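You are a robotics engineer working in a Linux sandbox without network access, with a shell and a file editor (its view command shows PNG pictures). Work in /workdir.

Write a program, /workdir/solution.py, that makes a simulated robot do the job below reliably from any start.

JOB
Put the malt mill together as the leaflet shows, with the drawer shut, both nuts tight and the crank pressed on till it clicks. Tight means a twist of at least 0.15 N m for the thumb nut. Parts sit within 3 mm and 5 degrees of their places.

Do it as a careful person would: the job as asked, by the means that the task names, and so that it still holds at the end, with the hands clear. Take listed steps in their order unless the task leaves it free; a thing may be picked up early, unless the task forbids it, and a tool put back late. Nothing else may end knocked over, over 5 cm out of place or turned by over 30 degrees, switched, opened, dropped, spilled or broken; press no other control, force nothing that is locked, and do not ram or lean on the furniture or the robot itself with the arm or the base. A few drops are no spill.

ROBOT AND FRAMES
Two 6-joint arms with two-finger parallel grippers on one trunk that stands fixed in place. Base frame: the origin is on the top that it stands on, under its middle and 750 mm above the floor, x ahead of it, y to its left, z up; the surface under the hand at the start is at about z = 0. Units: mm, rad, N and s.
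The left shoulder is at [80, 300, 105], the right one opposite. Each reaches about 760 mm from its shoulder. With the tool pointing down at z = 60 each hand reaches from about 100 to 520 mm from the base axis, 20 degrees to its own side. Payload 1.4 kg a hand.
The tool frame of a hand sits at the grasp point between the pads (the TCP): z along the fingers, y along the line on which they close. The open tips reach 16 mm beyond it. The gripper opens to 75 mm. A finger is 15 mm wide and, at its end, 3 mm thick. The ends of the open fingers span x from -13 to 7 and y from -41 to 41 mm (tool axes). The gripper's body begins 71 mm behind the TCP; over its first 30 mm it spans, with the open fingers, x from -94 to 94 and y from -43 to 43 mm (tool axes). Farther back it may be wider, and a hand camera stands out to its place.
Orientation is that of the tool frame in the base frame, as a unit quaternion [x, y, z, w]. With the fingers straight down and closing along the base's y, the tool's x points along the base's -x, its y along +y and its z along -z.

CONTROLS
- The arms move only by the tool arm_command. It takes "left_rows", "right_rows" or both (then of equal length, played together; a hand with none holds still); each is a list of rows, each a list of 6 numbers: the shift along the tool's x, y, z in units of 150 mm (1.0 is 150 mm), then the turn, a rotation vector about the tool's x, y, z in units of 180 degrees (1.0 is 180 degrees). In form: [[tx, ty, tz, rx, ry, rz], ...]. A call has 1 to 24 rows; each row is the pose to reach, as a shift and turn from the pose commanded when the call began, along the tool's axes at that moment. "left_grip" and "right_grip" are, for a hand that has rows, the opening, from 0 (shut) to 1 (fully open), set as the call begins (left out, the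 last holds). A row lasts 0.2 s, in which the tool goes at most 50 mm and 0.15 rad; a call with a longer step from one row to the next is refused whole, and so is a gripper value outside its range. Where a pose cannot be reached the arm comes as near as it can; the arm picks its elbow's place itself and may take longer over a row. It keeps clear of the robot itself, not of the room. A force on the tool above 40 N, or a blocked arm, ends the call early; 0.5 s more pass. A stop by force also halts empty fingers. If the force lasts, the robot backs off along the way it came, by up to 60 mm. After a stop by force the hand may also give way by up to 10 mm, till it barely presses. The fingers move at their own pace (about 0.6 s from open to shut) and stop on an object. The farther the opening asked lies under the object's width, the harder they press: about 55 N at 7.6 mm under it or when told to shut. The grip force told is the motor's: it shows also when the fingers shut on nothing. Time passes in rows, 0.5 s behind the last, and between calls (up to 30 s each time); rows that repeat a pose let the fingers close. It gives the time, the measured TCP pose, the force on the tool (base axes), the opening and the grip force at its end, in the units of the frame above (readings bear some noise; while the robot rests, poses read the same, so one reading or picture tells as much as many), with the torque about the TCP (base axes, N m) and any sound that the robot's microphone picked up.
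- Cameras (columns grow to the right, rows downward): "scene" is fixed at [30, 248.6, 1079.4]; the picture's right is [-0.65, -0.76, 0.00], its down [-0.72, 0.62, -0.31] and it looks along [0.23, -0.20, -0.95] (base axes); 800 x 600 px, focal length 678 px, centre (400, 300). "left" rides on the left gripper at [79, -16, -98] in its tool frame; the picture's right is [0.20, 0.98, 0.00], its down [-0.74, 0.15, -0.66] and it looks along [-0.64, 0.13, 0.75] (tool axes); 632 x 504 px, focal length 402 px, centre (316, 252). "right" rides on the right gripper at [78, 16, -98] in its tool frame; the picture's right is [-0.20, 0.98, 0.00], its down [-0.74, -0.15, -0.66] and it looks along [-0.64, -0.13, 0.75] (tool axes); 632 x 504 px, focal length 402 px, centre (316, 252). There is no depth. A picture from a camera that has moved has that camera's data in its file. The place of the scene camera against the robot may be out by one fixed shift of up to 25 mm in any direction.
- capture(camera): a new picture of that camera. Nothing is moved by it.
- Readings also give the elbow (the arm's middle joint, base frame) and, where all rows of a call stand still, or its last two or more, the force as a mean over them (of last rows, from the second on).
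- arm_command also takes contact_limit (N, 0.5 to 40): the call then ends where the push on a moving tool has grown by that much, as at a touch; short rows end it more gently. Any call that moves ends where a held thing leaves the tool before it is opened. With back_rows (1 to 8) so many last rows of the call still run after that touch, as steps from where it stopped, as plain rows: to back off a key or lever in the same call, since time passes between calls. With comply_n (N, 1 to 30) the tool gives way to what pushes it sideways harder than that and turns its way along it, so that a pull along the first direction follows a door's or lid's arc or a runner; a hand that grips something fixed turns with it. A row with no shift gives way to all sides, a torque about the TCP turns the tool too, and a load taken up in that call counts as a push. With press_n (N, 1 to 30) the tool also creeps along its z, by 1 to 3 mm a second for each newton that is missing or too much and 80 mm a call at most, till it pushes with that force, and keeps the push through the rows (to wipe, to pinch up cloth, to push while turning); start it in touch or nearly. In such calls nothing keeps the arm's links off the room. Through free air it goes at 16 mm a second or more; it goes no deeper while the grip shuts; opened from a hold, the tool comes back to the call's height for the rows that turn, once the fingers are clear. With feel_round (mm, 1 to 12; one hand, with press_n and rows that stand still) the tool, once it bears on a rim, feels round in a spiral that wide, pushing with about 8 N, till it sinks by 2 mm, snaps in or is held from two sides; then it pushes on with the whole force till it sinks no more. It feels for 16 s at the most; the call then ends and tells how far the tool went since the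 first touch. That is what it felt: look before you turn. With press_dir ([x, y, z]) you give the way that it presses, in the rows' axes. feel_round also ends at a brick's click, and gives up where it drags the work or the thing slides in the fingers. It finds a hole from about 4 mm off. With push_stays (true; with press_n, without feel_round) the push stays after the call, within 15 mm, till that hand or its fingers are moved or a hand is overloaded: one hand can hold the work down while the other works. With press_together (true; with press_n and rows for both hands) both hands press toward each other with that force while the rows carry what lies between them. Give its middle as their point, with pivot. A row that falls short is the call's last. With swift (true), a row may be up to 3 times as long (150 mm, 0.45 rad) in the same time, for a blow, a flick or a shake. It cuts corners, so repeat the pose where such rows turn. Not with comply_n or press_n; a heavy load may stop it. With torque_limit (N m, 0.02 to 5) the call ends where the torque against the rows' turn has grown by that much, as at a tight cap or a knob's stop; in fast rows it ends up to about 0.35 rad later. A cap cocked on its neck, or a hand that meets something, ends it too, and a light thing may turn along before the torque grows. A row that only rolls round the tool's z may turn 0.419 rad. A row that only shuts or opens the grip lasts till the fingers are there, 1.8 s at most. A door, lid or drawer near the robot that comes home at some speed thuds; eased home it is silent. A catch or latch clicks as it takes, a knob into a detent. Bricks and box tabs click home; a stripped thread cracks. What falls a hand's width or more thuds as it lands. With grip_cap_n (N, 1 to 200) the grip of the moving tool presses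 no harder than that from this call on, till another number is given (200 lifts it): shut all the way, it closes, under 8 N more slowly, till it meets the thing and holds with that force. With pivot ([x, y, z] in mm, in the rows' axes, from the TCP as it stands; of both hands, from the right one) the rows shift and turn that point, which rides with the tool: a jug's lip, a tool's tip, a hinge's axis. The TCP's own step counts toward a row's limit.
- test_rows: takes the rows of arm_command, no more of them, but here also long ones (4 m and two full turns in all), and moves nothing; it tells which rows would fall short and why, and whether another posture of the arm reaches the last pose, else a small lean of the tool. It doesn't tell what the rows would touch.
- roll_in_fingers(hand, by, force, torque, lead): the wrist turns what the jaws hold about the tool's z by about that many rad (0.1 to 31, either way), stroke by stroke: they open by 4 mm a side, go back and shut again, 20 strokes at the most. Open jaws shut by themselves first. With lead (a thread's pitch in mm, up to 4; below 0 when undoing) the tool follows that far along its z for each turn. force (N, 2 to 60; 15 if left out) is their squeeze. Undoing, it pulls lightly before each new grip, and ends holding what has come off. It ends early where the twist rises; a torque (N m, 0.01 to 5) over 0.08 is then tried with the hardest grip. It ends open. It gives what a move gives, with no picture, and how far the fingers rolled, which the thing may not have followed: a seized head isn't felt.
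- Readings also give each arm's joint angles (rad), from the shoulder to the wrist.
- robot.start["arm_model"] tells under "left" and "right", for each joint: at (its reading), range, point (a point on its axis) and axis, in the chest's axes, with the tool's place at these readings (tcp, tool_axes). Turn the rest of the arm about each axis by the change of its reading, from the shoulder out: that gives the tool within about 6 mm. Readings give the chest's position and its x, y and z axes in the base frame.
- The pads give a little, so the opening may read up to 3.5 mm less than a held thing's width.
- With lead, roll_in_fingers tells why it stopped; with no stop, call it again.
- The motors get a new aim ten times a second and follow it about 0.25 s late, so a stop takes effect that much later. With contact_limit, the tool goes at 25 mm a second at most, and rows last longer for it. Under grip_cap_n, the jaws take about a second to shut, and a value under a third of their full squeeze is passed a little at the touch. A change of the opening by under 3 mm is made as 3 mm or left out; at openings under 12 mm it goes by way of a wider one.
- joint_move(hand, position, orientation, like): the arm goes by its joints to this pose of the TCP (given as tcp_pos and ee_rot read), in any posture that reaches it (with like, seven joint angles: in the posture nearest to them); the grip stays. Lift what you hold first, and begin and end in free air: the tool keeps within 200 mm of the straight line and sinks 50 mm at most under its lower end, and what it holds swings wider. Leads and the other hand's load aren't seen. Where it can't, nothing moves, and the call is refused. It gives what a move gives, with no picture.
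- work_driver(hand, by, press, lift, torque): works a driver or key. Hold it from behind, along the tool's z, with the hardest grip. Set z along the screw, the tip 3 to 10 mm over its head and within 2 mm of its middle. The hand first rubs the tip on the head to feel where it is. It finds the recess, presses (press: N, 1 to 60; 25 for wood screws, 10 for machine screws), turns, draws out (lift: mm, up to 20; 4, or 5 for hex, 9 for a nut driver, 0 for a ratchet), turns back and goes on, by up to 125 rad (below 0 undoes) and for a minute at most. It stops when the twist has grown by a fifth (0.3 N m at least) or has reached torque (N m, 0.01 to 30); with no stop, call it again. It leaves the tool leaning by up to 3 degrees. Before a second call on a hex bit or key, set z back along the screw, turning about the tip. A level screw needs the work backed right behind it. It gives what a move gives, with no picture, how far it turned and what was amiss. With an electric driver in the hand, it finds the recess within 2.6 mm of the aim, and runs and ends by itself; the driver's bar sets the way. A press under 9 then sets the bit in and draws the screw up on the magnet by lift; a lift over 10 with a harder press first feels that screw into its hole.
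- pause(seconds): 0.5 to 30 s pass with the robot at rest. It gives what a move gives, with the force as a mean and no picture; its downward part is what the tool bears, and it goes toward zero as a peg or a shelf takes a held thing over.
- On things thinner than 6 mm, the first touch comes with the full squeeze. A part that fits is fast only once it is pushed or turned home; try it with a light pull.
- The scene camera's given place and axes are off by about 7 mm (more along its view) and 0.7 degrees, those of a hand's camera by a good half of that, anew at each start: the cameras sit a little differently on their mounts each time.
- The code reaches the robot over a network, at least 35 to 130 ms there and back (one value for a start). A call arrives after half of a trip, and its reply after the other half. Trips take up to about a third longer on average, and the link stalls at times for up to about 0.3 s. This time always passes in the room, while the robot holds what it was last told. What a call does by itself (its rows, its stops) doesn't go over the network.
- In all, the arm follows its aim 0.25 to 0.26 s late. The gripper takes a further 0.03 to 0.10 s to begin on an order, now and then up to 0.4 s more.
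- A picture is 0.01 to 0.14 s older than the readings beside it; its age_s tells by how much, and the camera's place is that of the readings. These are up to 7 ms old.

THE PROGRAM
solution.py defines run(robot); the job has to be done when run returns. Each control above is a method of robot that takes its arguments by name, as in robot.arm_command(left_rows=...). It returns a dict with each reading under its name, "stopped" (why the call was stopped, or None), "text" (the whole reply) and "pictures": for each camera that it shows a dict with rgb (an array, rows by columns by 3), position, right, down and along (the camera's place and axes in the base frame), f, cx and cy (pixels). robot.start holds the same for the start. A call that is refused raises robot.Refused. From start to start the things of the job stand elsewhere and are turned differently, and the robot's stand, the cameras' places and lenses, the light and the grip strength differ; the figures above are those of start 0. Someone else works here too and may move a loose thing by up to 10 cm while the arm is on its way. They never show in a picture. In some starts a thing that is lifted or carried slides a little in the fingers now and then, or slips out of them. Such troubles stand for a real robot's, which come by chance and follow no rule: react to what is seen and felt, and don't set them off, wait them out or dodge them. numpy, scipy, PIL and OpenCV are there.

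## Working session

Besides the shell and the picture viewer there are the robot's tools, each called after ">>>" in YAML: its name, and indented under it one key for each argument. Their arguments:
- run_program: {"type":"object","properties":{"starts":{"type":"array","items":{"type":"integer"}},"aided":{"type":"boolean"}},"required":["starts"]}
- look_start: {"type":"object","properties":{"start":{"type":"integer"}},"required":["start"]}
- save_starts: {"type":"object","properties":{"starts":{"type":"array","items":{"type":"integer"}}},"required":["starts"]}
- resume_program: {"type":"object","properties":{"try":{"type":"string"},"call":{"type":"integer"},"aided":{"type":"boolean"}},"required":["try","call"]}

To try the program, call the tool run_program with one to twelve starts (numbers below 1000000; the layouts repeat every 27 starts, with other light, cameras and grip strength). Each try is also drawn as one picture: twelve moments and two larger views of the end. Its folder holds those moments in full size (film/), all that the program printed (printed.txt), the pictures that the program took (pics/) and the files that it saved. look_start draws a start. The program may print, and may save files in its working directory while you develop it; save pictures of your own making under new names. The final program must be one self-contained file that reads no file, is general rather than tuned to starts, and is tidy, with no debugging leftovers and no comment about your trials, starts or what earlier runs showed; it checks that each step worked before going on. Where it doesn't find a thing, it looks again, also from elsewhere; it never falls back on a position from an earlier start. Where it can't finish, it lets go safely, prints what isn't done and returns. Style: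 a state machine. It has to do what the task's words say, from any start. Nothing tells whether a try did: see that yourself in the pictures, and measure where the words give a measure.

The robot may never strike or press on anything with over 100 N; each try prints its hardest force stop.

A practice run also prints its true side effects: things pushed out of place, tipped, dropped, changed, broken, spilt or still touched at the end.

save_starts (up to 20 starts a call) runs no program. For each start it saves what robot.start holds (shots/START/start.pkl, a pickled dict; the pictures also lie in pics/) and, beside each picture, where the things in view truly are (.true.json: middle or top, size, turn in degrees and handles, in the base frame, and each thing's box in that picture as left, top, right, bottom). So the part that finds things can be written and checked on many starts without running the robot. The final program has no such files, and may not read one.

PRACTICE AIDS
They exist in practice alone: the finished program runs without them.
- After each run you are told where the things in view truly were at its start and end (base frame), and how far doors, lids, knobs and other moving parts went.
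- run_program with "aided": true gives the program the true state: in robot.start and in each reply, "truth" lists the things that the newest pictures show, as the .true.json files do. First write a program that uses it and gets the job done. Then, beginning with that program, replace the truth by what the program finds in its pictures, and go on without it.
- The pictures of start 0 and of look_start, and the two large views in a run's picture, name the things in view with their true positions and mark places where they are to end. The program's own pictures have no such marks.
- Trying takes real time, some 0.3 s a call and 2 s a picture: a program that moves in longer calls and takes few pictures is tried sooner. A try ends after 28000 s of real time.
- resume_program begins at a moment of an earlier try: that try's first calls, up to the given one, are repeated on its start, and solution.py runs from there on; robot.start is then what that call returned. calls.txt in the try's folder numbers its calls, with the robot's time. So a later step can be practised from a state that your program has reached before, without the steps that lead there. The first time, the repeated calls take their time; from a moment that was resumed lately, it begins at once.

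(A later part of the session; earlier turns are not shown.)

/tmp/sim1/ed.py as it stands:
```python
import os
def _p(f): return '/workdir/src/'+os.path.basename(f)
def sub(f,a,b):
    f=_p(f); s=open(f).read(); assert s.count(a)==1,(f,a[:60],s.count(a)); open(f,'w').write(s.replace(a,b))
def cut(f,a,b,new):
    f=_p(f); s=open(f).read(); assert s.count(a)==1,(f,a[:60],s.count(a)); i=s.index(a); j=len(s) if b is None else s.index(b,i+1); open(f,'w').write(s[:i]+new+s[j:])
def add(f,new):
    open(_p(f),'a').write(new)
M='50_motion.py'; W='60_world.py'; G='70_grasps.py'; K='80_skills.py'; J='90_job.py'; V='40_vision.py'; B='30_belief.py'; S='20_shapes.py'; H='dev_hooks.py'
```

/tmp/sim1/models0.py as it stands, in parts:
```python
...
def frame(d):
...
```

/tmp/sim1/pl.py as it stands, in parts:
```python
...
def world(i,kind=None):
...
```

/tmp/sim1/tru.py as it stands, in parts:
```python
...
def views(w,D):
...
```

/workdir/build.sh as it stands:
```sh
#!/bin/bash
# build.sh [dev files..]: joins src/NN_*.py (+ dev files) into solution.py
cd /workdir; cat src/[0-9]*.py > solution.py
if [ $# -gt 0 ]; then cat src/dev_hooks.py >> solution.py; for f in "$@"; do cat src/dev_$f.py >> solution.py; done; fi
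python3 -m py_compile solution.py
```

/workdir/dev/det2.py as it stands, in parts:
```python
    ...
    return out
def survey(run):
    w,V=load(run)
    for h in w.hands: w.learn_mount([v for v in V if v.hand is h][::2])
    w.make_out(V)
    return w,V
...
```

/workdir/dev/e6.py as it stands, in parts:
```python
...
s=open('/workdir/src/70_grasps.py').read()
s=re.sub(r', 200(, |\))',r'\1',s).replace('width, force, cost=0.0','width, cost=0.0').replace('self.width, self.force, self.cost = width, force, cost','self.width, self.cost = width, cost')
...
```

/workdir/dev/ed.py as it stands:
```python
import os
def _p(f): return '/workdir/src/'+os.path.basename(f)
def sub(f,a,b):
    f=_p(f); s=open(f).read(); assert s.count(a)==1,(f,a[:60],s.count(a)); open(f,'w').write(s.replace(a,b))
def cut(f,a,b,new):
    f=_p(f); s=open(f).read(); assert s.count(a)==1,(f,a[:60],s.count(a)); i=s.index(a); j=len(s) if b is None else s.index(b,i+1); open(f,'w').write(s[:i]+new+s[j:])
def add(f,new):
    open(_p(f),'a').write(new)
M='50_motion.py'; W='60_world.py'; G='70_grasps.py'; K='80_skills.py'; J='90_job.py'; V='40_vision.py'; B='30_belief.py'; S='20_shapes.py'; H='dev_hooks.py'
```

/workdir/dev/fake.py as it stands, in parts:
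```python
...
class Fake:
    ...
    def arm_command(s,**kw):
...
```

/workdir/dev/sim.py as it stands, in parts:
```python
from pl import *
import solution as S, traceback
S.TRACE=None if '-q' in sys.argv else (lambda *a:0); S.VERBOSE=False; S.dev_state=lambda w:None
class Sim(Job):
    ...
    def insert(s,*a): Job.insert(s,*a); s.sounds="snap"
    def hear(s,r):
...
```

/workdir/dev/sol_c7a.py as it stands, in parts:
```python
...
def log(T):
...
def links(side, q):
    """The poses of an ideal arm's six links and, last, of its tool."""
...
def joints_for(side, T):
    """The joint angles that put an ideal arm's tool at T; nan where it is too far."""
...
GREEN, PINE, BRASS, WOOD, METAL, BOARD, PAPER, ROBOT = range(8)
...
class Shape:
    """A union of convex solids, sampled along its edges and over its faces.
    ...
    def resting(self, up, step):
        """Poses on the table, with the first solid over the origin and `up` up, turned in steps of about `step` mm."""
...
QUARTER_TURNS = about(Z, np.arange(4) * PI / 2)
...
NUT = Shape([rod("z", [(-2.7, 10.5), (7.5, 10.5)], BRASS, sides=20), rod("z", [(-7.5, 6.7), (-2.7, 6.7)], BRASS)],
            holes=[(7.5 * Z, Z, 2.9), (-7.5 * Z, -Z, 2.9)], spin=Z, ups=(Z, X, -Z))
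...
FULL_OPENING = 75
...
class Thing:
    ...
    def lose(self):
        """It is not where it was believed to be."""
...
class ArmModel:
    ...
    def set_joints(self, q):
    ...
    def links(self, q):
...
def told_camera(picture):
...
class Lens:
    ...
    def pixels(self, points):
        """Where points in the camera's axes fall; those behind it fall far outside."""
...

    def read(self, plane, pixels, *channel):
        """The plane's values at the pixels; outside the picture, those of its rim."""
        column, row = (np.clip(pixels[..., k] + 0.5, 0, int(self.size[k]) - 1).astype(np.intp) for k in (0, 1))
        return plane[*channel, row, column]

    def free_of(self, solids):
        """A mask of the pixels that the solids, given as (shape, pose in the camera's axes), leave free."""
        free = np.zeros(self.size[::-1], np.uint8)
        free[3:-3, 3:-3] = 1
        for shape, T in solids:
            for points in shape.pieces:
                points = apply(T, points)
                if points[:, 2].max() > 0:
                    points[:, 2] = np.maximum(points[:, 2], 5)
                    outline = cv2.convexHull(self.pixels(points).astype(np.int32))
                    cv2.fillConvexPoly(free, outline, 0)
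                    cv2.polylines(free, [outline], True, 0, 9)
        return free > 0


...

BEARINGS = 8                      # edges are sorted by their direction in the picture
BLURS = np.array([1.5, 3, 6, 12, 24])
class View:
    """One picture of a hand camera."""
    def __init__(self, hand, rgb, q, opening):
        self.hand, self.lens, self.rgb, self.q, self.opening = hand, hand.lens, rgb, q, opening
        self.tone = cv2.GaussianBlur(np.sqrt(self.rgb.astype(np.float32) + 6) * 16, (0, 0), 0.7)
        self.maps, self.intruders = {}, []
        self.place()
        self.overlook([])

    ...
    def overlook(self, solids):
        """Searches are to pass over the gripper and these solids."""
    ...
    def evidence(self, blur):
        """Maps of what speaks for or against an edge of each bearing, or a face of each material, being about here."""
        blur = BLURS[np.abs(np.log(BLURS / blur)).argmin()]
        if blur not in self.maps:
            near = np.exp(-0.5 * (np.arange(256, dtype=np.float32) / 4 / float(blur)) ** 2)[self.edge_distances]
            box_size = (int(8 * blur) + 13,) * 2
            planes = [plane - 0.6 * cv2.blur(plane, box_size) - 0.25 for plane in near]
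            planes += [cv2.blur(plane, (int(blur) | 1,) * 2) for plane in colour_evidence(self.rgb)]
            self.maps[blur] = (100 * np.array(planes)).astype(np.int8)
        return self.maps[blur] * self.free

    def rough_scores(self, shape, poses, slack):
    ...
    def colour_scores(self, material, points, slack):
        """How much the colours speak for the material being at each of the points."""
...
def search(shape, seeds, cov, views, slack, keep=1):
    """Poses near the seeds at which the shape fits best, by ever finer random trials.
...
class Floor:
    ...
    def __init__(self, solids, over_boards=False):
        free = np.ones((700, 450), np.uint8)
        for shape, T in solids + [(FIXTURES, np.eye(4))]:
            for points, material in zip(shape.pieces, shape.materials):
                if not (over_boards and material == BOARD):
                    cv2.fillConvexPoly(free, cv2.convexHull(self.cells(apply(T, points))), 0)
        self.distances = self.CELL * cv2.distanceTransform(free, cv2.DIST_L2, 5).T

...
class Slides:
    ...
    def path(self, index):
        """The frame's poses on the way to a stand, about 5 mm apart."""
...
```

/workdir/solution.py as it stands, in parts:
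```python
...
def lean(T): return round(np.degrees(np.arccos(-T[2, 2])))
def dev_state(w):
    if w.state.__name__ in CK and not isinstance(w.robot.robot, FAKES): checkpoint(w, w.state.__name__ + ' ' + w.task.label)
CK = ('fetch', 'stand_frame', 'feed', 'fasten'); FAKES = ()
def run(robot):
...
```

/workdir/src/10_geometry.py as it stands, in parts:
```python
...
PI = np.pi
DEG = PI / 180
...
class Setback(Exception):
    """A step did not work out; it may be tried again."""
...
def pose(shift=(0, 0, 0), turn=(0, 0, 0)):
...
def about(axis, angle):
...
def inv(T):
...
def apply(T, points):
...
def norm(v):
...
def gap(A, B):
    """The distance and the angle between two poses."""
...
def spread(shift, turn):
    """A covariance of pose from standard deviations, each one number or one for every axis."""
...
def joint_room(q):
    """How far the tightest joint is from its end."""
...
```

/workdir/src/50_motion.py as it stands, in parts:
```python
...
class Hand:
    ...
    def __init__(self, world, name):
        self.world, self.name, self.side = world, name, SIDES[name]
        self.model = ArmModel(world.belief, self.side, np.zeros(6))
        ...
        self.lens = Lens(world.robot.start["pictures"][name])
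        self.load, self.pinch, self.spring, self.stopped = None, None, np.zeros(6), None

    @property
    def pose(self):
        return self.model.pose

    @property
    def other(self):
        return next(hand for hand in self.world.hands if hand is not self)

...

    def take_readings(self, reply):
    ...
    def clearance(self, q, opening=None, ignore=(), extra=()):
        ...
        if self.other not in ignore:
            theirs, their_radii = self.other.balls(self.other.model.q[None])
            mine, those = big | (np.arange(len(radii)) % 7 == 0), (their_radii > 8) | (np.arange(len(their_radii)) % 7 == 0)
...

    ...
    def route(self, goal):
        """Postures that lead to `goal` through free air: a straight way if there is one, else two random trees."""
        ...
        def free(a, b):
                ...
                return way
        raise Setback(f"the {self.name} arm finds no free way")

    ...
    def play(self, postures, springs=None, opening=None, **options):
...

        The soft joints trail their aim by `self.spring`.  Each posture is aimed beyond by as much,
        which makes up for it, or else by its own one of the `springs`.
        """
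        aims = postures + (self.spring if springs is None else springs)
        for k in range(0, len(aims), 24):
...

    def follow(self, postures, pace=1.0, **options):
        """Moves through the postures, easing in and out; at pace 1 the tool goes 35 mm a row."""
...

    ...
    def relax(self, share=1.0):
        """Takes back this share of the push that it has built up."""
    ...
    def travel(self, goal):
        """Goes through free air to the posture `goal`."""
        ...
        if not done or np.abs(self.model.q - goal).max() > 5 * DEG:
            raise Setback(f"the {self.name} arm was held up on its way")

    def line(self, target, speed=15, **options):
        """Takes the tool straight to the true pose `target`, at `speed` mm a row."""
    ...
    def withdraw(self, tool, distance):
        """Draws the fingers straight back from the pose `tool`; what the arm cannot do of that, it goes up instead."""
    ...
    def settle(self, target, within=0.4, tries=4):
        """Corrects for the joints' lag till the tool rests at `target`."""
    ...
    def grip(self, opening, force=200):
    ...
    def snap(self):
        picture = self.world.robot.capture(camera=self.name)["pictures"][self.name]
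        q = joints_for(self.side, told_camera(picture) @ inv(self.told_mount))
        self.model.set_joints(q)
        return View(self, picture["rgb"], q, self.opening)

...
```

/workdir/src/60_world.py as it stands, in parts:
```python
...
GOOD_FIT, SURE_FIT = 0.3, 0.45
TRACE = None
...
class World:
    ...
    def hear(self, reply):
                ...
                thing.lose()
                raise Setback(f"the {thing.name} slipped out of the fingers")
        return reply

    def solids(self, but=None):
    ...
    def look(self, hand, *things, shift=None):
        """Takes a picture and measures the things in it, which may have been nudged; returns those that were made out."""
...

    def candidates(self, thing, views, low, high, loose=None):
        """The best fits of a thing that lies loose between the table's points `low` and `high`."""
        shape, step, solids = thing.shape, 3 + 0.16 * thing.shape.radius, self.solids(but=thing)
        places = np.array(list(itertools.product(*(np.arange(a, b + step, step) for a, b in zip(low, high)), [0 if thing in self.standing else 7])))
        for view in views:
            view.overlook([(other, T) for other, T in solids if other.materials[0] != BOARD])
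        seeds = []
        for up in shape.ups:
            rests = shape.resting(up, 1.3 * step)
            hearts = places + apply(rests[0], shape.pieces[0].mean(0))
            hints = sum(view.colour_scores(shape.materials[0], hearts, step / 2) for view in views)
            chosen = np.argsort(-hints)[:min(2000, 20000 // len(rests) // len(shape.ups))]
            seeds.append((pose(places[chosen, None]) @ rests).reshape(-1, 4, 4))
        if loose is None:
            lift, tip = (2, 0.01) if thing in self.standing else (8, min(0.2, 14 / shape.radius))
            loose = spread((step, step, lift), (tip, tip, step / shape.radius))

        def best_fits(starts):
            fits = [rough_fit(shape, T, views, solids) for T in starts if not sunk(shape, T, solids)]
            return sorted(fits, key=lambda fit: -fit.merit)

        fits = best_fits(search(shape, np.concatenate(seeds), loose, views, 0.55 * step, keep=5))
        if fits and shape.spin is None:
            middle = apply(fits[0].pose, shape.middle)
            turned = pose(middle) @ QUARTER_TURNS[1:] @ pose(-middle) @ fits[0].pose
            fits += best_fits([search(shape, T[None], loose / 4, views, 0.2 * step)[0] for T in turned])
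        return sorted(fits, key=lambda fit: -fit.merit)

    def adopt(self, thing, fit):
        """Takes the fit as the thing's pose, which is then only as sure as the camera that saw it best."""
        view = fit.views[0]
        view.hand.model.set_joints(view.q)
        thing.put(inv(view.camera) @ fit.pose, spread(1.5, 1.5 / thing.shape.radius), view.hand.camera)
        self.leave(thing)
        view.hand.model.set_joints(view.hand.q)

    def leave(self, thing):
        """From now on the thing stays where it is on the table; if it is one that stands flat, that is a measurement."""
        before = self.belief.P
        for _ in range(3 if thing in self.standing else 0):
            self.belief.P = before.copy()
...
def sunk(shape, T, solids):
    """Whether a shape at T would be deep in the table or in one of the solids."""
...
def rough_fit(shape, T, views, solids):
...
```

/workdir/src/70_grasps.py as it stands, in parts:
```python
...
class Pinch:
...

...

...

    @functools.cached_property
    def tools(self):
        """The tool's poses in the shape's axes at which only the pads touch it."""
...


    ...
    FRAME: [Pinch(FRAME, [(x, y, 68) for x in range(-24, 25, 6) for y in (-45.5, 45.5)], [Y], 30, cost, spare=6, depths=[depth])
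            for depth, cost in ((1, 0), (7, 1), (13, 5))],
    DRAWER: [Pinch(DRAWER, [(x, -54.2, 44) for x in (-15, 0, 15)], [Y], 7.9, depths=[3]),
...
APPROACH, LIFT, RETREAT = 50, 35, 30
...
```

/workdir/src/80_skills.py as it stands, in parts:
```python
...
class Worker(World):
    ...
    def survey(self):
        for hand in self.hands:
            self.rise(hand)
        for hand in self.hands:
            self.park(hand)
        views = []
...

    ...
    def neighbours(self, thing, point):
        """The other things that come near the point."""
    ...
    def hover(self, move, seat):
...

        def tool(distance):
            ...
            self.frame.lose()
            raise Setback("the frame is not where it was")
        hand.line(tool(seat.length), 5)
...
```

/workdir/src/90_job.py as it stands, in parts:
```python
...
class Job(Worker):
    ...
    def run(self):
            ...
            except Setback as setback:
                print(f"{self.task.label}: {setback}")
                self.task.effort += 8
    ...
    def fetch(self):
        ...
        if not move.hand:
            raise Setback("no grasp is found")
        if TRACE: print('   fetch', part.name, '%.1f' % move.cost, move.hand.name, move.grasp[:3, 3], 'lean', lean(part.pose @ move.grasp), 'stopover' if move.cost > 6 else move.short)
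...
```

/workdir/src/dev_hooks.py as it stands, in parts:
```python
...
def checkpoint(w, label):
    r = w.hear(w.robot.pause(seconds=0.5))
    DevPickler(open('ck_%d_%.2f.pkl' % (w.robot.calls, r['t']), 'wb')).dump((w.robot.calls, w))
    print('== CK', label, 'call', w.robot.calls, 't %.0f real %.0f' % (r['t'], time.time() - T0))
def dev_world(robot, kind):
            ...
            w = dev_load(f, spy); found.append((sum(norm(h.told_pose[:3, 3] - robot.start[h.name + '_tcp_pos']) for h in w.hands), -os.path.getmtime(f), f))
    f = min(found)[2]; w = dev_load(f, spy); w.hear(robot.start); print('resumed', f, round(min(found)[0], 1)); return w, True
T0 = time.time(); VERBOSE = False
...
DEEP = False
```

View /workdir/m0.png

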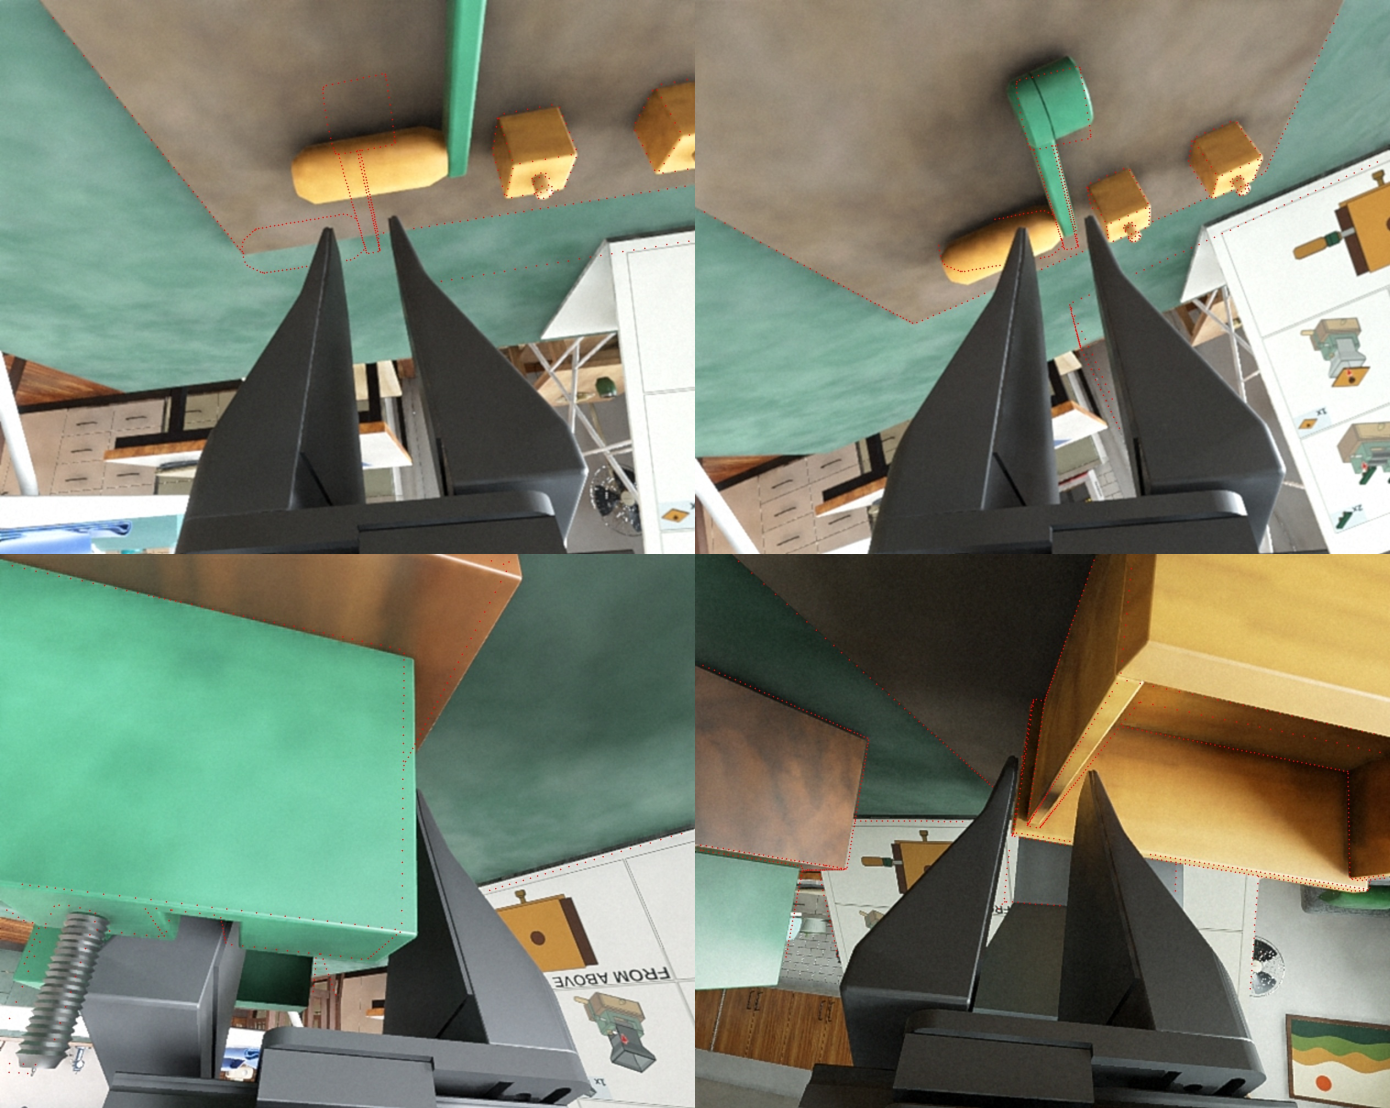

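```bash
cd /workdir/dev && cat > e82.py <<'EOF'
from ed import *
sub(G,"for depth, cost in ((1, 0), (7, 1), (13, 5))],","for depth, cost in ((7, 0), (10, 1), (13, 5))],")
# masks leave the boards' plates free
sub(V,"""        \"\"\"A mask of the pixels that the solids, given as (shape, pose in the camera's axes), leave free.\"\"\"""",
"""        \"\"\"A mask of the pixels that the solids, given as (shape, pose in the camera's axes), leave free; boards count as table.\"\"\"""")
sub(V,"""            for points in shape.pieces:
                points = apply(T, points)
                if points[:, 2].max() > 0:""","""            for points, material in zip(shape.pieces, shape.materials):
                points = apply(T, points)
                if material != BOARD and points[:, 2].max() > 0:""")
cut(W,"    def candidates(self, thing","    def adopt(self",'''    def candidates(self, thing, views, low, high, loose=None):
        """The best fits of a thing that lies loose between the table's points `low` and `high`."""
        shape, step, solids = thing.shape, 3 + 0.16 * thing.shape.radius, self.solids(but=thing)
        places = np.array(list(itertools.product(*(np.arange(a, b + step, step) for a, b in zip(low, high)), [0 if thing in self.standing else 7])))
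        for view in views:      # the boards' holders look like a nut, but bear other parts
            view.overlook([(other, T) for other, T in solids if shape is NUT or other.materials[0] != BOARD])
        seeds = []
        for up in shape.ups:
            rests = shape.resting(up, 1.3 * step)
            hearts = places + apply(rests[0], shape.pieces[0].mean(0))
            hints = sum(view.colour_scores(shape.materials[0], hearts, step / 2) for view in views)
            chosen = np.argsort(-hints)[:min(2000, 20000 // len(rests) // len(shape.ups))]
            seeds.append((pose(places[chosen, None]) @ rests).reshape(-1, 4, 4))
        seeds, fits = np.concatenate(seeds), []
        if loose is None:
            lift, tip = (2, 0.01) if thing in self.standing else (8, min(0.2, 14 / shape.radius))
            loose = spread((step, step, lift), (tip, tip, step / shape.radius))

        def try_out(starts):
            fits.extend(rough_fit(shape, T, views, solids) for T in starts if not sunk(shape, T, solids))
            fits.sort(key=lambda fit: -self.credit(thing, fit))

        def near(poses):
            return norm(apply(seeds, shape.middle)[:, None, :2] - apply(poses, shape.middle)[:, :2]).min(1) < 10 + 1.5 * step

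        if shape.spin is X and self.boards[0].known:
            try_out(search(shape, T[None], loose / 4, views, 0.2 * step)[0] for T in self.boards[0].pose @ CRADLES)
        fresh = np.ones(len(seeds), bool)
        for _ in range(3):
            peaks = search(shape, seeds[fresh], loose, views, 0.55 * step, keep=5)
            try_out(peaks)
            fresh &= ~near(peaks)
            if fresh.sum() < 50 or fits and self.credit(thing, fits[0]) > GOOD_FIT:
                break
        if fits and len(shape.ups) > 1 and near(fits[0].pose[None]).any():
            try_out(search(shape, seeds[near(fits[0].pose[None])], loose, views, 0.4 * step, keep=4))
        if fits and shape.spin is None:
            middle = apply(fits[0].pose, shape.middle)
            try_out(search(shape, T[None], loose / 4, views, 0.2 * step)[0] for T in pose(middle) @ QUARTER_TURNS[1:] @ pose(-middle) @ fits[0].pose)
        return fits

    def credit(self, thing, fit):
        """A fit's merit, less for each time that such a thing was looked for there in vain."""
        middle = apply(fit.pose, thing.shape.middle)
        return fit.merit * 0.75 ** sum(shape is thing.shape and norm(spot - middle) < 8 for shape, spot in self.mirages)

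    def miss(self, thing):
        """The thing is not where it was believed to be."""
        self.mirages.append((thing.shape, thing.middle))
        thing.lose()
        raise Setback(f"the {thing.name} is not where it was")

''')
sub(W,"""        self.explored, self.sounds = False, \"\"""","""        self.explored, self.sounds, self.mirages = False, "", []""")
sub(W,"""        fits = self.candidates(thing, views, low, high); thing.merits = [round(f.merit, 2) for f in fits[:3]]
        if fits and fits[0].merit > (0.25 if thing.shape.radius < 100 else 0.12):
""","""        fits = self.candidates(thing, views, low, high)
        if TRACE: dev_found(self, thing, fits)
        if fits and self.credit(thing, fits[0]) > (0.25 if thing.shape.radius < 100 else 0.12):
""")
add(H,'''def dev_found(w, thing, fits):
    thing.merits = [round(float(f.merit), 2) for f in fits[:3]]
    if not DEEP is None: print('   find', thing.name, thing.merits, *([apply(fits[0].pose, thing.shape.middle).round(), fits[0].pose[2, :3], round(fits[0].amount)] if fits else []))
''')
sub(S,"HOPPER_BOARD = Shape(","CRADLES = pose([(-8, -85, 30), (57, -85, 30)]) @ about(Z, PI / 2)\nHOPPER_BOARD = Shape(")
sub(S,"CRADLES = pose([(-8, -85, 30), (57, -85, 30)]) @ about(Z, PI / 2)","CRADLES = (pose([(-8, -85, 30), (57, -85, 30)])[:, None] @ QUARTER_TURNS[1::2]).reshape(-1, 4, 4)")
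# presence
sub(W,"""        fit.good = fit.quality > least and fit.amount > 12
""","""        fit.good = fit.amount > 12 and fit.quality > least * np.clip(0.4 + 4.7 / fit.amount ** 0.5, 0.7, 1)
        thing.denied = fit.amount > 30 and fit.quality < 0.1
""")
sub(B,"""        self.last_spot = np.array([300.0, 0, 0])
""","""        self.last_spot, self.denied = np.array([300.0, 0, 0]), False      # denied: the last picture spoke against its pose
""")
sub(B,"""        \"\"\"It is not where it was believed to be.\"\"\"
        if self.known:""","""        if self.known:""")
cut(K,"""            if thing not in self.look(hand, *self.neighbours(thing, tool[:3, 3]) * (distance > 0), thing)""","""            tool = thing.pose @ move.grasp
            if np.isinf""","""            seen = self.look(hand, *self.neighbours(thing, tool[:3, 3]) * (distance > 0), thing)
            if not hand.other.load and (thing not in seen if distance else thing.denied):
                hand.withdraw(hand.pose, APPROACH - 15 - 2 * distance)
                self.miss(thing)
""")
sub(K,"""        hand.settle(tool, 0.8, 2)
        if thing is self.frame:      # it does not give way to the first finger, which must come gently
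            hand.grip(0, 25)
        hand.grip(0)
        if not max(pinch.width - 4.5, 0.4 * pinch.width) < hand.opening < pinch.width + 2:
""","""        arrived = (inv(hand.pose) @ tool)[2, 3] < 5
        if arrived:
            hand.settle(tool, 0.8, 2)
            if thing is self.frame:      # it does not give way to the first finger, which must come gently
                hand.grip(0, 25)
            hand.grip(0)
        if not arrived or not max(pinch.width - 4.5, 0.4 * pinch.width) < hand.opening < pinch.width + 2:
            hand.relax()
""")
sub(K,"""            self.frame.lose()
            raise Setback("the frame is not where it was")
""","""            self.miss(self.frame)
""")
# travel
cut(M,"        self.spring = np.zeros(6)\n        done = self.follow(self.route(goal)","    def line(self","""        for attempt in range(3):
            self.spring = np.zeros(6)
            done = self.follow(self.route(goal), 0.75 if self.load else 1.0)
            if TRACE: dev_travel(self, goal)
            if done and np.abs(self.model.q - goal).max() < (5 if attempt else 3) * DEG:
                return
            if not done and "left the tool" not in self.stopped:
                break
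        raise Setback(f"the {self.name} arm was held up on its way")

""")
add(H,'''def dev_travel(hand, goal):
    far, turn = gap(hand.pose, hand.model.tool(goal))
    if far > 10 or turn > 2.5 * DEG: print('    travel off', hand.world.robot.calls, hand.name, '%.0f mm %.1f' % (far, turn / DEG), (hand.model.q - goal) / DEG, goal / DEG)
''')
sub(M,"q = q[joint_room(q) > 0.08][:count]","q = q[(joint_room(q) > 0.1) & (np.abs(q[:, 4] - PI / 2) < 1.2)][:count]")
sub(W,"""            hand.travel(stops.pop(np.argmin(norm(np.array(stops) - hand.model.q))))
            views.append(hand.snap())
""","""            with contextlib.suppress(NoWay):
                hand.travel(stops.pop(np.argmin(norm(np.array(stops) - hand.model.q))))
                views.append(hand.snap())
""")
sub(W,"""        hand.travel(q[worth.argmax()])
        return self.look(hand, *things)
""","""        for best in np.argsort(-worth)[:3]:
            with contextlib.suppress(NoWay):
                hand.travel(q[best])
                return self.look(hand, *things)
        return []
""")
sub(M,"""raise Setback(f"the {self.name} arm finds no free way")""","""raise NoWay(f"the {self.name} arm finds no free way")""")
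sub('10_geometry.py','''    """A step did not work out; it may be tried again."""
''','''    """A step did not work out; it may be tried again."""


class NoWay(Setback):
    """No way was found for a move, so it was not begun."""
''')
sub(J,"""            except Setback as setback:
                print(f"{self.task.label}: {setback}")
""","""            except Exception as setback:
                if TRACE and not isinstance(setback, Setback): __import__('traceback').print_exc(file=sys.stdout)
                print(f"{self.task.label}: {setback}")
""")
sub(J,"""        if not move.hand:
            raise Setback("no grasp is found")
""","""        if not move.hand:
            self.miss(task.parts[task.effort % len(task.parts)])
""")
EOF
python3 e82.py && cd .. && ./build.sh 0 && cd dev && sed -i 's/^def survey(run):/S.DEEP=None\ndef survey(run):/' det2.py && export OMP_NUM_THREADS=1 OPENBLAS_NUM_THREADS=1; (python3 det2.py 044_start7 043_start0 > o1 2>&1 & python3 det2.py 044_start13 044_start2 > o2 2>&1; wait); cat o1 o2
```

```text
044_start7 53s [-6.8 -7.6 -0.3] let 17 0.38 ; der 8 0.39 ; lid 6 0.51 ; her 3 0.54 ; rrd 2 0.36 ; hrd 4 0.35 ; der 3 0.35 ; ser 1 0.39 ; cnk 3 0.47 ; c 1 2 0.67 ; c 2 2 0.62 ; n 1 2 0.6 ; n 2 550 0.25 [347. 277.  12.]; 
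Traceback (most recent call last):
  File "/workdir/dev/det2.py", line 19, in <module>
    t0=time.time(); w,V=survey(run); TR=truth(run)
                        ~~~~~~^^^^^
  File "/workdir/dev/det2.py", line 14, in survey
    for h in w.hands: w.learn_mount([v for v in V if v.hand is h][::2])
                      ~~~~~~~~~~~~~^^^^^^^^^^^^^^^^^^^^^^^^^^^^^^^^^^^^
  File "/workdir/solution.py", line 1381, in learn_mount
    hand = views[0].hand
           ~~~~~^^^
IndexError: list index out of range
044_start13 51s [-14.    5.7  -0.5] let 5 0.37 ; der 4 0.44 ; lid 6 0.54 ; her 3 0.47 ; rrd 2 0.34 ; hrd 2 0.43 ; der 3 0.44 ; ser 2 0.45 ; cnk 3 0.5 ; c 1 2 0.68 ; c 2 3 0.66 ; n 1 4 0.64 ; n 2 3 0.38 ; 
044_start2 43s [14.2 -1.6 -0.4] let 13 0.31 ; der 1 0.5 ; lid 2 0.6 ; her 1 0.6 ; rrd 1 0.36 ; hrd 1 0.52 ; der 2 0.39 ; ser 3 0.45 ; cnk 3 0.51 ; c 1 2 0.63 ; c 2 3 0.55 ; n 1 4 0.59 ; n 2 2 0.59 ; 
```

```bash
cd /workdir/dev && cat > e83.py <<'EOF'
from ed import *
sub(W,"(0.25 if thing.shape.radius < 100 else 0.12):","np.interp(thing.shape.radius, (15, 40, 100, 105), (0.33, 0.25, 0.25, 0.12)):")
sub(H,"def dev_state(w):\n","def dev_state(w):\n    sys.stdout = LOG\n")
add(H,'''class Log:
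    def __init__(s): s.f, s.out = None, sys.stdout
    def write(s, t):
        s.f = s.f or open('log.txt', 'a'); s.f.write(t); s.f.flush()
        if t.startswith(('the ', 'a ', 'The', 'Not', 'Traceback')): s.out.write(t[:110] + '\\n')
    def flush(s): pass
LOG = Log()
''')
EOF
python3 e83.py; cd ..; ./build.sh 0; python3 -c "
import solution as S
print([(k,round(v.radius)) for k,v in vars(S).items() if isinstance(v,S.Shape)])"; cat dev/sim.py | head -30
```

```text
[('FRAME', 129), ('SHORT_ROLLER', 59), ('DRIVE_ROLLER', 82), ('CAP', 48), ('NUT', 13), ('CRANK', 61), ('DRAWER', 101), ('HOPPER', 111), ('LID', 90), ('ROLLER_BOARD', 193), ('HOPPER_BOARD', 212), ('LEAFLET', 266), ('FIXTURES', 610), ('OPEN_FINGERS', 75), ('UNEXPLORED', 751)]
from pl import *
import solution as S, traceback
S.TRACE=None if '-q' in sys.argv else (lambda *a:0); S.VERBOSE=False; S.dev_state=lambda w:None
class Sim(Job):
    def survey(s): pass
    def relocate(s,t):
        if not t.known: t.put(pose((300,-200,8+7.5)),spread(.3,.003))
    def look(s,hand,*things,shift=None):
        for t in things: s.belief.P[t.at]=0; s.belief.P[:,t.at]=0
        s.belief.P*=0; return list(things)
    def twist(s,h,ax,a,p=1.3): Job.twist(s,h,ax,a,p); s.nut=1; return h.load is None
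    def screw(s,n,h): s.want=None; m,_=s.best_stroke(n,s.frame.pose@h); s.want=(m.hand,21); Job.screw(s,n,h); n.local=h; s.want=None
    def insert(s,*a): Job.insert(s,*a); s.sounds="snap"
    def hear(s,r):
        for h in s.hands:
            for want in (getattr(s,"want",None),getattr(s,"held",None) if h.load else None):
                if r[h.name+"_gripper_width"]==0 and want and want[0] is h: r[h.name+"_gripper_width"]=want[1]
        return Job.hear(s,r)
    def pick(s,move,thing):
        s.held=s.__dict__.get("want") if move.hand.other.load else None; s.want=None; move.hand.grip(move.pinch.wide); s.want=(move.hand,move.pinch.width); Job.pick(s,move,thing)
    def push(s,*a): s.want=None; return Job.push(s,*a)
    def guide(s,hand,goal,way,*a,**k):
        hand.line(goal if k.get('give')!=2.5 and 'most' not in k else pose(-4*way)@goal); return 0
    def drag(s,path): print('   drag',len(path)*5); Job.drag(s,path)
if __name__=='__main__':
  S.FRAME_FRICTION=0
  for i in eval(sys.argv[1]):
    print('== layout',i); w=world(i,Sim); t0=time.time()
    for h in w.hands: w.robot.T[h.name]=links(h.side,PARKED)[-1]; w.robot.r[h.name+'_joint angles']=np.insert(PARKED,2,0); w.robot.r[h.name+'_tcp_pos']=w.robot.T[h.name][:3,3]; w.robot.r[h.name+'_contact_force']=w.robot.r[h.name+'_ft_torque']=[0,0,0]; h.model.errors[:]=0
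    w.hear(w.robot.r)
```

```bash
cd /workdir && sed -i 's/(15, 40, 100, 105), (0.33, 0.25, 0.25, 0.12)/(15, 40, 130, 190), (0.33, 0.25, 0.2, 0.12)/' src/60_world.py && ./build.sh 0 && cp solution.py dev/sol_c8a.py && cd dev && export OMP_NUM_THREADS=1 OPENBLAS_NUM_THREADS=1; timeout 500 python3 -u sim.py "[3]" > f3 2>&1; python3 summ.py f3; tail -3 f3
```

```text
3: @332,92,-80d draL1.4/30 @192,52,-9dd driR1.0/8 shoL2.1/15 capR1.9/23 capR2.0/15 nutL2.1/15(l124) nutR2.1/23(l140) craR3.0/30 hopL1.7/45 lidL1.7/38   47 s
   check 1 2 [0. 0. 0. 0. 0. 0.]
The mill is put together.
   47 s
```

>>> run_program:
  starts: [1,3,5,7,13,18,19,23]
  aided: true

```text
start 1: the program did not end by itself; ended at 108 s after 56 calls; force stops 0; side effects: none; picture: runs/047_start1/film.png
truly, at the start (base frame, mm): malt mill frame middle [297.0, 4.0, 77.0], turned 33.0 degrees; short roller middle [264.0, -264.0, 30.0], turned -88.0 degrees; drive roller middle [289.0, -328.0, 30.0], turned -88.0 degrees; bearing cap middle [417.0, -175.0, 27.0], turned 93.0 degrees; bearing cap middle [438.0, -246.0, 28.0], turned -88.0 degrees; mill hopper middle [436.0, 211.0, 80.0], turned -87.0 degrees; hopper lid middle [459.0, 430.0, 32.0], turned 64.0 degrees; grist drawer middle [257.0, 231.0, 36.0], turned 119.0 degrees; thumb nut middle [225.0, -391.0, 16.0], turned 46.0 degrees; thumb nut middle [267.0, -172.0, 16.0], turned -107.0 degrees; mill crank middle [443.0, -335.0, 19.0], turned 2.0 degrees; hopper board middle [353.0, 283.0, 9.0], turned -87.0 degrees; roller board middle [349.0, -269.0, 20.0], turned -88.0 degrees; malt mill leaflet middle [631.0, -94.0, 133.0], turned -89.0 degrees
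truly, at the end (base frame, mm): malt mill frame middle [297.0, 4.0, 77.0], turned 33.0 degrees; short roller middle [264.0, -264.0, 30.0], turned -88.0 degrees; drive roller middle [289.0, -328.0, 30.0], turned -88.0 degrees; bearing cap middle [417.0, -175.0, 27.0], turned 93.0 degrees; bearing cap middle [438.0, -246.0, 28.0], turned -88.0 degrees; mill hopper middle [436.0, 211.0, 80.0], turned -87.0 degrees; hopper lid middle [459.0, 430.0, 32.0], turned 64.0 degrees; grist drawer middle [257.0, 231.0, 36.0], turned 119.0 degrees; thumb nut middle [225.0, -391.0, 16.0], turned 46.0 degrees; thumb nut middle [267.0, -172.0, 16.0], turned -107.0 degrees; mill crank middle [443.0, -335.0, 19.0], turned 2.0 degrees; roller board middle [349.0, -269.0, 20.0], turned -88.0 degrees; hopper board middle [353.0, 283.0, 9.0], turned -87.0 degrees

start 3: the simulator could not run this start; take another

start 5: the simulator could not run this start; take another

start 7: the simulator could not run this start; take another

start 13: the simulator could not run this start; take another

start 18: the simulator could not run this start; take another

start 19: the program did not end by itself; ended at 116 s after 56 calls; force stops 0; side effects: none; picture: runs/047_start19/film.png
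truly, at the start (base frame, mm): malt mill frame middle [361.0, -4.0, 77.0], turned -93.0 degrees; short roller middle [265.0, -267.0, 30.0], turned -90.0 degrees; drive roller middle [288.0, -332.0, 30.0], turned -90.0 degrees; bearing cap middle [424.0, -236.0, 28.0], turned 179.0 degrees; bearing cap middle [243.0, -392.0, 19.0], turned -90.0 degrees; mill hopper middle [447.0, 223.0, 80.0], turned -89.0 degrees; hopper lid middle [482.0, 457.0, 29.0], turned -83.0 degrees; grist drawer middle [289.0, 289.0, 36.0], turned 179.0 degrees; thumb nut middle [231.0, -139.0, 10.0], turned 5.0 degrees; thumb nut middle [308.0, -220.0, 16.0], turned 179.0 degrees; mill crank middle [442.0, -344.0, 19.0], turned 0.0 degrees; roller board middle [350.0, -275.0, 20.0], turned -90.0 degrees; hopper board middle [365.0, 297.0, 9.0], turned -89.0 degrees; malt mill leaflet middle [648.0, -13.0, 133.0], turned -89.0 degrees
truly, at the end (base frame, mm): malt mill frame middle [361.0, -4.0, 77.0], turned -93.0 degrees; short roller middle [265.0, -267.0, 30.0], turned -90.0 degrees; drive roller middle [288.0, -332.0, 30.0], turned -90.0 degrees; bearing cap middle [424.0, -236.0, 28.0], turned 179.0 degrees; bearing cap middle [243.0, -392.0, 19.0], turned -90.0 degrees; mill hopper middle [447.0, 223.0, 80.0], turned -89.0 degrees; hopper lid middle [482.0, 457.0, 29.0], turned -83.0 degrees; grist drawer middle [289.0, 289.0, 36.0], turned 179.0 degrees; thumb nut middle [231.0, -139.0, 10.0], turned 5.0 degrees; thumb nut middle [308.0, -220.0, 16.0], turned 179.0 degrees; mill crank middle [442.0, -344.0, 19.0], turned 0.0 degrees; hopper board middle [365.0, 297.0, 9.0], turned -89.0 degrees; roller board middle [350.0, -275.0, 20.0], turned -90.0 degrees

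start 23: the program did not end by itself; ended at 110 s after 54 calls; force stops 0; side effects: none; picture: runs/047_start23/film.png
truly, at the start (base frame, mm): malt mill frame middle [297.0, 71.0, 77.0], turned -143.0 degrees; short roller middle [216.0, -173.0, 30.0], turned -89.0 degrees; drive roller middle [240.0, -238.0, 30.0], turned -89.0 degrees; bearing cap middle [385.0, -86.0, 27.0], turned 89.0 degrees; bearing cap middle [391.0, -159.0, 28.0], turned -89.0 degrees; mill hopper middle [388.0, 316.0, 80.0], turned -82.0 degrees; hopper lid middle [372.0, 547.0, 31.0], turned 52.0 degrees; grist drawer middle [218.0, 308.0, 36.0], turned -168.0 degrees; thumb nut middle [315.0, -172.0, 16.0], turned 164.0 degrees; thumb nut middle [269.0, -105.0, 16.0], turned -109.0 degrees; mill crank middle [393.0, -248.0, 19.0], turned 1.0 degrees; hopper board middle [299.0, 380.0, 9.0], turned -82.0 degrees; roller board middle [301.0, -180.0, 20.0], turned -89.0 degrees; malt mill leaflet middle [590.0, 91.0, 133.0], turned -87.0 degrees
truly, at the end (base frame, mm): malt mill frame middle [297.0, 71.0, 77.0], turned -143.0 degrees; short roller middle [216.0, -173.0, 30.0], turned -89.0 degrees; drive roller middle [240.0, -238.0, 30.0], turned -89.0 degrees; bearing cap middle [385.0, -86.0, 27.0], turned 89.0 degrees; bearing cap middle [391.0, -159.0, 28.0], turned -89.0 degrees; mill hopper middle [388.0, 316.0, 80.0], turned -82.0 degrees; hopper lid middle [372.0, 547.0, 31.0], turned 52.0 degrees; grist drawer middle [218.0, 308.0, 36.0], turned -168.0 degrees; thumb nut middle [315.0, -172.0, 16.0], turned 164.0 degrees; thumb nut middle [269.0, -105.0, 16.0], turned -109.0 degrees; mill crank middle [393.0, -248.0, 19.0], turned 1.0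 degrees; hopper board middle [299.0, 380.0, 9.0], turned -82.0 degrees; roller board middle [301.0, -180.0, 20.0], turned -89.0 degrees
```

```bash
cd /workdir; free -m; cat /sys/fs/cgroup/memory.max /sys/fs/cgroup/memory.peak /sys/fs/cgroup/memory.events 2>/dev/null; df -h /workdir /tmp | cat; ls runs | tail -9; tail -n 5 runs/047_start*/printed.txt runs/047_start*/log.txt | cut -c1-200; ps aux --sort=-rss | head -5 | cut -c1-150
```

```text
               total        used        free      shared  buff/cache   available
Mem:            3984         334        3712          13         123        3650
Swap:              0           0           0
Filesystem      Size  Used Avail Use% Mounted on
/dev/vda        252G  4.3G   77G   6% /
/dev/vda        252G  4.3G   77G   6% /
046_start2
047_start1
047_start13
047_start18
047_start19
047_start23
047_start3
047_start5
047_start7
==> runs/047_start1/printed.txt <==

==> runs/047_start13/printed.txt <==

==> runs/047_start18/printed.txt <==

==> runs/047_start19/printed.txt <==

==> runs/047_start23/printed.txt <==

==> runs/047_start3/printed.txt <==

==> runs/047_start5/printed.txt <==

==> runs/047_start7/printed.txt <==

==> runs/047_start1/log.txt <==
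   find leaflet [0.47, 0.37, 0.35] [ 638. -102.  134.] [-0.  -0.1  1. ] 790

==> runs/047_start13/log.txt <==
   find leaflet [0.31, 0.3, 0.23] [649. 157. 132.] [-0.  0.  1.] 837

==> runs/047_start18/log.txt <==
   find leaflet [0.35, 0.24, 0.16] [654. -20. 136.] [-0. -0.  1.] 642

==> runs/047_start19/log.txt <==
    travel off 39 right 2 mm 3.4 [ 0.8  0.3 -0.2  0.1  1.3 -2.7] [ 69.7 -53.1 121.3  65.8 101.9 108.2]
    travel off 41 right 28 mm 4.5 [-3.5 -0.5  5.1 -1.2  0.3 -0.3] [-42.9  14.9  83.3  80.2  50.3  76.7]
   find leaflet [0.43, 0.41, 0.37] [673. -69. 135.] [ 0.  -0.1  1. ] 683

==> runs/047_start23/log.txt <==
   find leaflet [0.38, 0.26, 0.23] [594.  97. 123.] [ 0. -0.  1.] 694

==> runs/047_start3/log.txt <==
    travel off 42 right 11 mm 1.6 [ 1.8  0.9 -1.7  0.   0.6  0.3] [-38.8   2.9  71.2  81.3  72.9  98.3]
   find leaflet [0.6, 0.31, 0.2] [630.  11. 130.] [ 0.  -0.1  1. ] 596

==> runs/047_start7/log.txt <==
   find leaflet [0.38, 0.2, 0.19] [595.  23. 133.] [ 0.  -0.1  1. ] 830
USER       PID %CPU %MEM    VSZ   RSS TTY      STAT START   TIME COMMAND
root         1  0.2  0.3  67324 14868 ?        S<Ll 12:28   1:19 /process_api --firecracker-init --addr 0.0.0.0:2024 --max-ws-buffer-size 32768 --bloc
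agent    16444  0.0  0.1   7112  4236 ?        R    20:33   0:00 ps aux --sort=-rss
agent      434  0.0  0.0   6232  3508 ?        Ss   12:28   0:00 bash /dev/fd/3
```

```bash
cd /workdir && grep -h "travel off" runs/047_start*/log.txt | awk '{print $5}' | sort -n | tr '\n' ' '; echo; grep -h "travel off" runs/047_start*/log.txt | sort -k5 -n -r | head -12; grep -h "  !" runs/047_start*/log.txt | cut -c1-200; grep -n "\.read(\|evidence(" src/[0-9]*.py | cut -c1-170
```

```text
2 11 28 
    travel off 41 right 28 mm 4.5 [-3.5 -0.5  5.1 -1.2  0.3 -0.3] [-42.9  14.9  83.3  80.2  50.3  76.7]
    travel off 42 right 11 mm 1.6 [ 1.8  0.9 -1.7  0.   0.6  0.3] [-38.8   2.9  71.2  81.3  72.9  98.3]
    travel off 39 right 2 mm 3.4 [ 0.8  0.3 -0.2  0.1  1.3 -2.7] [ 69.7 -53.1 121.3  65.8 101.9 108.2]
src/40_vision.py:63:def colour_evidence(rgb):
src/40_vision.py:105:    def evidence(self, blur):
src/40_vision.py:112:            planes += [cv2.blur(plane, (int(blur) | 1,) * 2) for plane in colour_evidence(self.rgb)]
src/40_vision.py:124:            maps = self.evidence(slack * self.lens.f / np.median(middle[rows, 2]))
src/40_vision.py:130:            scores[rows] = (self.lens.read(maps, self.lens.pixels(edges), bearing).mean(1)
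src/40_vision.py:131:                            + self.lens.read(maps, self.lens.pixels(apply(T, spots)), BEARINGS + materials).mean(1)) / 100
src/40_vision.py:137:        return self.lens.read(self.evidence(slack * self.lens.f / 350)[BEARINGS + material], self.lens.pixels(local)) / 100
src/50_motion.py:247:        shown = self.lens.read(free, self.lens.pixels(apply(inv(cameras), points)))
```

```bash
cd /workdir/dev && cat > e84.py <<'EOF'
from ed import *
cut(M,"        aims = postures + (self.spring if springs","    def follow(self",'''        aims, sag = postures + (self.spring if springs is None else springs), self.aim - self.q - self.spring
        for part in np.split(aims, range(24, len(aims), 24)):
            rows = log(inv(links(self.side, self.aim)[-1]) @ links(self.side, part + sag)[-1])
            options[self.name + "_rows"] = (rows / np.repeat([150, PI], 3)).tolist()
            if opening is not None:
                options[self.name + "_grip"] = float(np.clip(opening / FULL_OPENING, 0, 1))
            try:
                reply = self.world.robot.arm_command(**options)
            except self.world.robot.Refused as refusal:
                raise Setback(f"a move was refused: {refusal}")
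            for hand in self.world.hands:
                hand.take_readings(reply)
            self.aim, self.spring, self.stopped = part[-1] + sag, part[-1] - self.q, reply["stopped"]
            for hand in self.world.hands:      # the robot may have taken its aim back to where the arm is
                if self.stopped or f"{hand.name} hand out of reach" in reply["text"]:
                    hand.aim, hand.spring = hand.q, np.zeros(6)
            self.world.hear(reply)
            if self.stopped:
                return False
        return True

''')
sub(M,"""        The soft joints trail their aim by `self.spring`.  Each posture is aimed beyond by as much,
        which makes up for it, or else by its own one of the `springs`.""","""        The soft joints trail `self.aim`: by some sag, and by `self.spring`, which has built up since it was last
        set to nought.  Each posture is aimed beyond by as much, or else by the sag and its own one of the `springs`.""")
sub(M,"        self.load, self.pinch, self.spring, self.stopped = None, None, np.zeros(6), None","        self.load, self.pinch, self.aim, self.spring, self.stopped = None, None, self.q, np.zeros(6), None")
sub(M,"""        q = joints_for(self.side, told_camera(picture) @ inv(self.told_mount))
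        self.model.set_joints(q)
        return View(self, picture["rgb"], q, self.opening)""","""        self.q = joints_for(self.side, told_camera(picture) @ inv(self.told_mount))
        self.model.set_joints(self.q)
        return View(self, picture["rgb"], self.q, self.opening)""")
s=open('/workdir/src/'+M).read().replace('self.model.q','self.q').replace('other.model.q','other.q'); open('/workdir/src/'+M,'w').write(s)
for f in (W,G,K,J):
    s=open('/workdir/src/'+f).read().replace('hand.model.q','hand.q').replace('other.model.q','other.q'); open('/workdir/src/'+f,'w').write(s)
sub(W,"""        for hand in self.hands:
            hand.take_readings(reply)
        for hand in self.hands:
            thing = hand.load""","""        for hand in self.hands:
            thing = hand.load""")
sub(W,"""                raise Setback(f"the {thing.name} slipped out of the fingers")
        return reply
""","""                raise Setback(f"the {thing.name} slipped out of the fingers")
""")
sub(H,"    r = w.hear(w.robot.pause(seconds=0.5))\n","    r = w.robot.pause(seconds=0.5); [h.take_readings(r) for h in w.hands]\n")
sub(H,"w.hear(robot.start); print('resumed'","[h.take_readings(robot.start) for h in w.hands]; print('resumed'")
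# smaller evidence maps
sub(V,"""    def read(self, plane, pixels, *channel):
        \"\"\"The plane's values at the pixels; outside the picture, those of its rim.\"\"\"
        column, row = (np.clip(pixels[..., k] + 0.5, 0, int(self.size[k]) - 1).astype(np.intp) for k in (0, 1))
        return plane[*channel, row, column]
""","""    def read(self, plane, pixels, *channel):
        \"\"\"The values at the pixels of a plane, which may be coarser than the picture; outside, those of its rim.\"\"\"
        column, row = (np.clip((pixels[..., k] + 0.5) * float(size / self.size[k]), 0, size - 1).astype(np.intp)
                       for k, size in enumerate(plane.shape[:-3:-1]))
        return plane[*channel, row, column]
""")
sub(V,"""            self.maps[blur] = (100 * np.array(planes)).astype(np.int8)
        return self.maps[blur] * self.free
""","""            self.maps[blur] = (100 * np.array([shrunk(plane, blur / 2) for plane in planes])).astype(np.int8)
        free = shrunk(self.free.view(np.uint8), blur / 2) > 0
        free[[0, -1]] = free[:, [0, -1]] = False
        return self.maps[blur] * free
""")
sub(V,"""BEARINGS = 8 ""","""def shrunk(plane, times):
    return cv2.resize(plane, None, fx=min(1 / times, 1), fy=min(1 / times, 1), interpolation=cv2.INTER_NEAREST_EXACT)


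BEARINGS = 8 """)
sub(V,"""        self.tone = cv2.GaussianBlur(np.sqrt(self.rgb.astype(np.float32) + 6) * 16, (0, 0), 0.7)
""","")
sub(V,"""    @functools.cached_property
    def edge_distances(self):""","""    @property
    def tone(self):
        return cv2.GaussianBlur(np.sqrt(self.rgb.astype(np.float32) + 6) * 16, (0, 0), 0.7)

    @functools.cached_property
    def edge_distances(self):""")
sub(V,"    @property\n    def tone","    @functools.cached_property\n    def tone")
sub(V,"    def evidence(self, blur):","    def evidence(self, blur):") 
EOF
python3 e84.py; cd ..; ./build.sh 0; grep -n "hear\|model.q\|text" dev/sim.py dev/pl.py dev/fake.py | cut -c1-220; cd dev; export OMP_NUM_THREADS=1 OPENBLAS_NUM_THREADS=1; cat >> det2.py <<'EOF'
    import resource; print('peak MB',resource.getrusage(0).ru_maxrss//1024)
EOF
(python3 det2.py 044_start7 > o1 2>&1 & python3 det2.py 044_start13  > o2 2>&1; wait); cat o1 o2; python3 -c "
import sys; sys.path.insert(0,'/workdir'); import solution,resource; print(resource.getrusage(0).ru_maxrss//1024)"
```

```text
dev/sim.py:14:    def hear(s,r):
dev/sim.py:18:        return Job.hear(s,r)
dev/sim.py:30:    w.hear(w.robot.r)
044_start7 40s [ -7.8 -10.6  -0.1] let 20 0.39 ; der 17 0.28 ; lid 8 0.49 ; her 3 0.56 ; rrd 2 0.37 ; hrd 4 0.34 ; der 4 0.34 ; ser 2 0.4 ; cnk 3 0.47 ; c 1 2 0.66 ; c 2 2 0.62 ; n 1 2 0.6 ; n 2 7 0.37 ; 
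peak MB 615
044_start13 39s [-14.5  10.7  -0.5] let 8 0.33 ; der 5 0.29 ; lid 6 0.55 ; her 3 0.5 ; rrd 3 0.36 ; hrd 3 0.44 ; der 4 0.44 ; ser 3 0.44 ; cnk 5 0.5 ; c 1 3 0.68 ; c 2 4 0.66 ; n 1 4 0.64 ; n 2 4 0.39 ; 
peak MB 615
616
```

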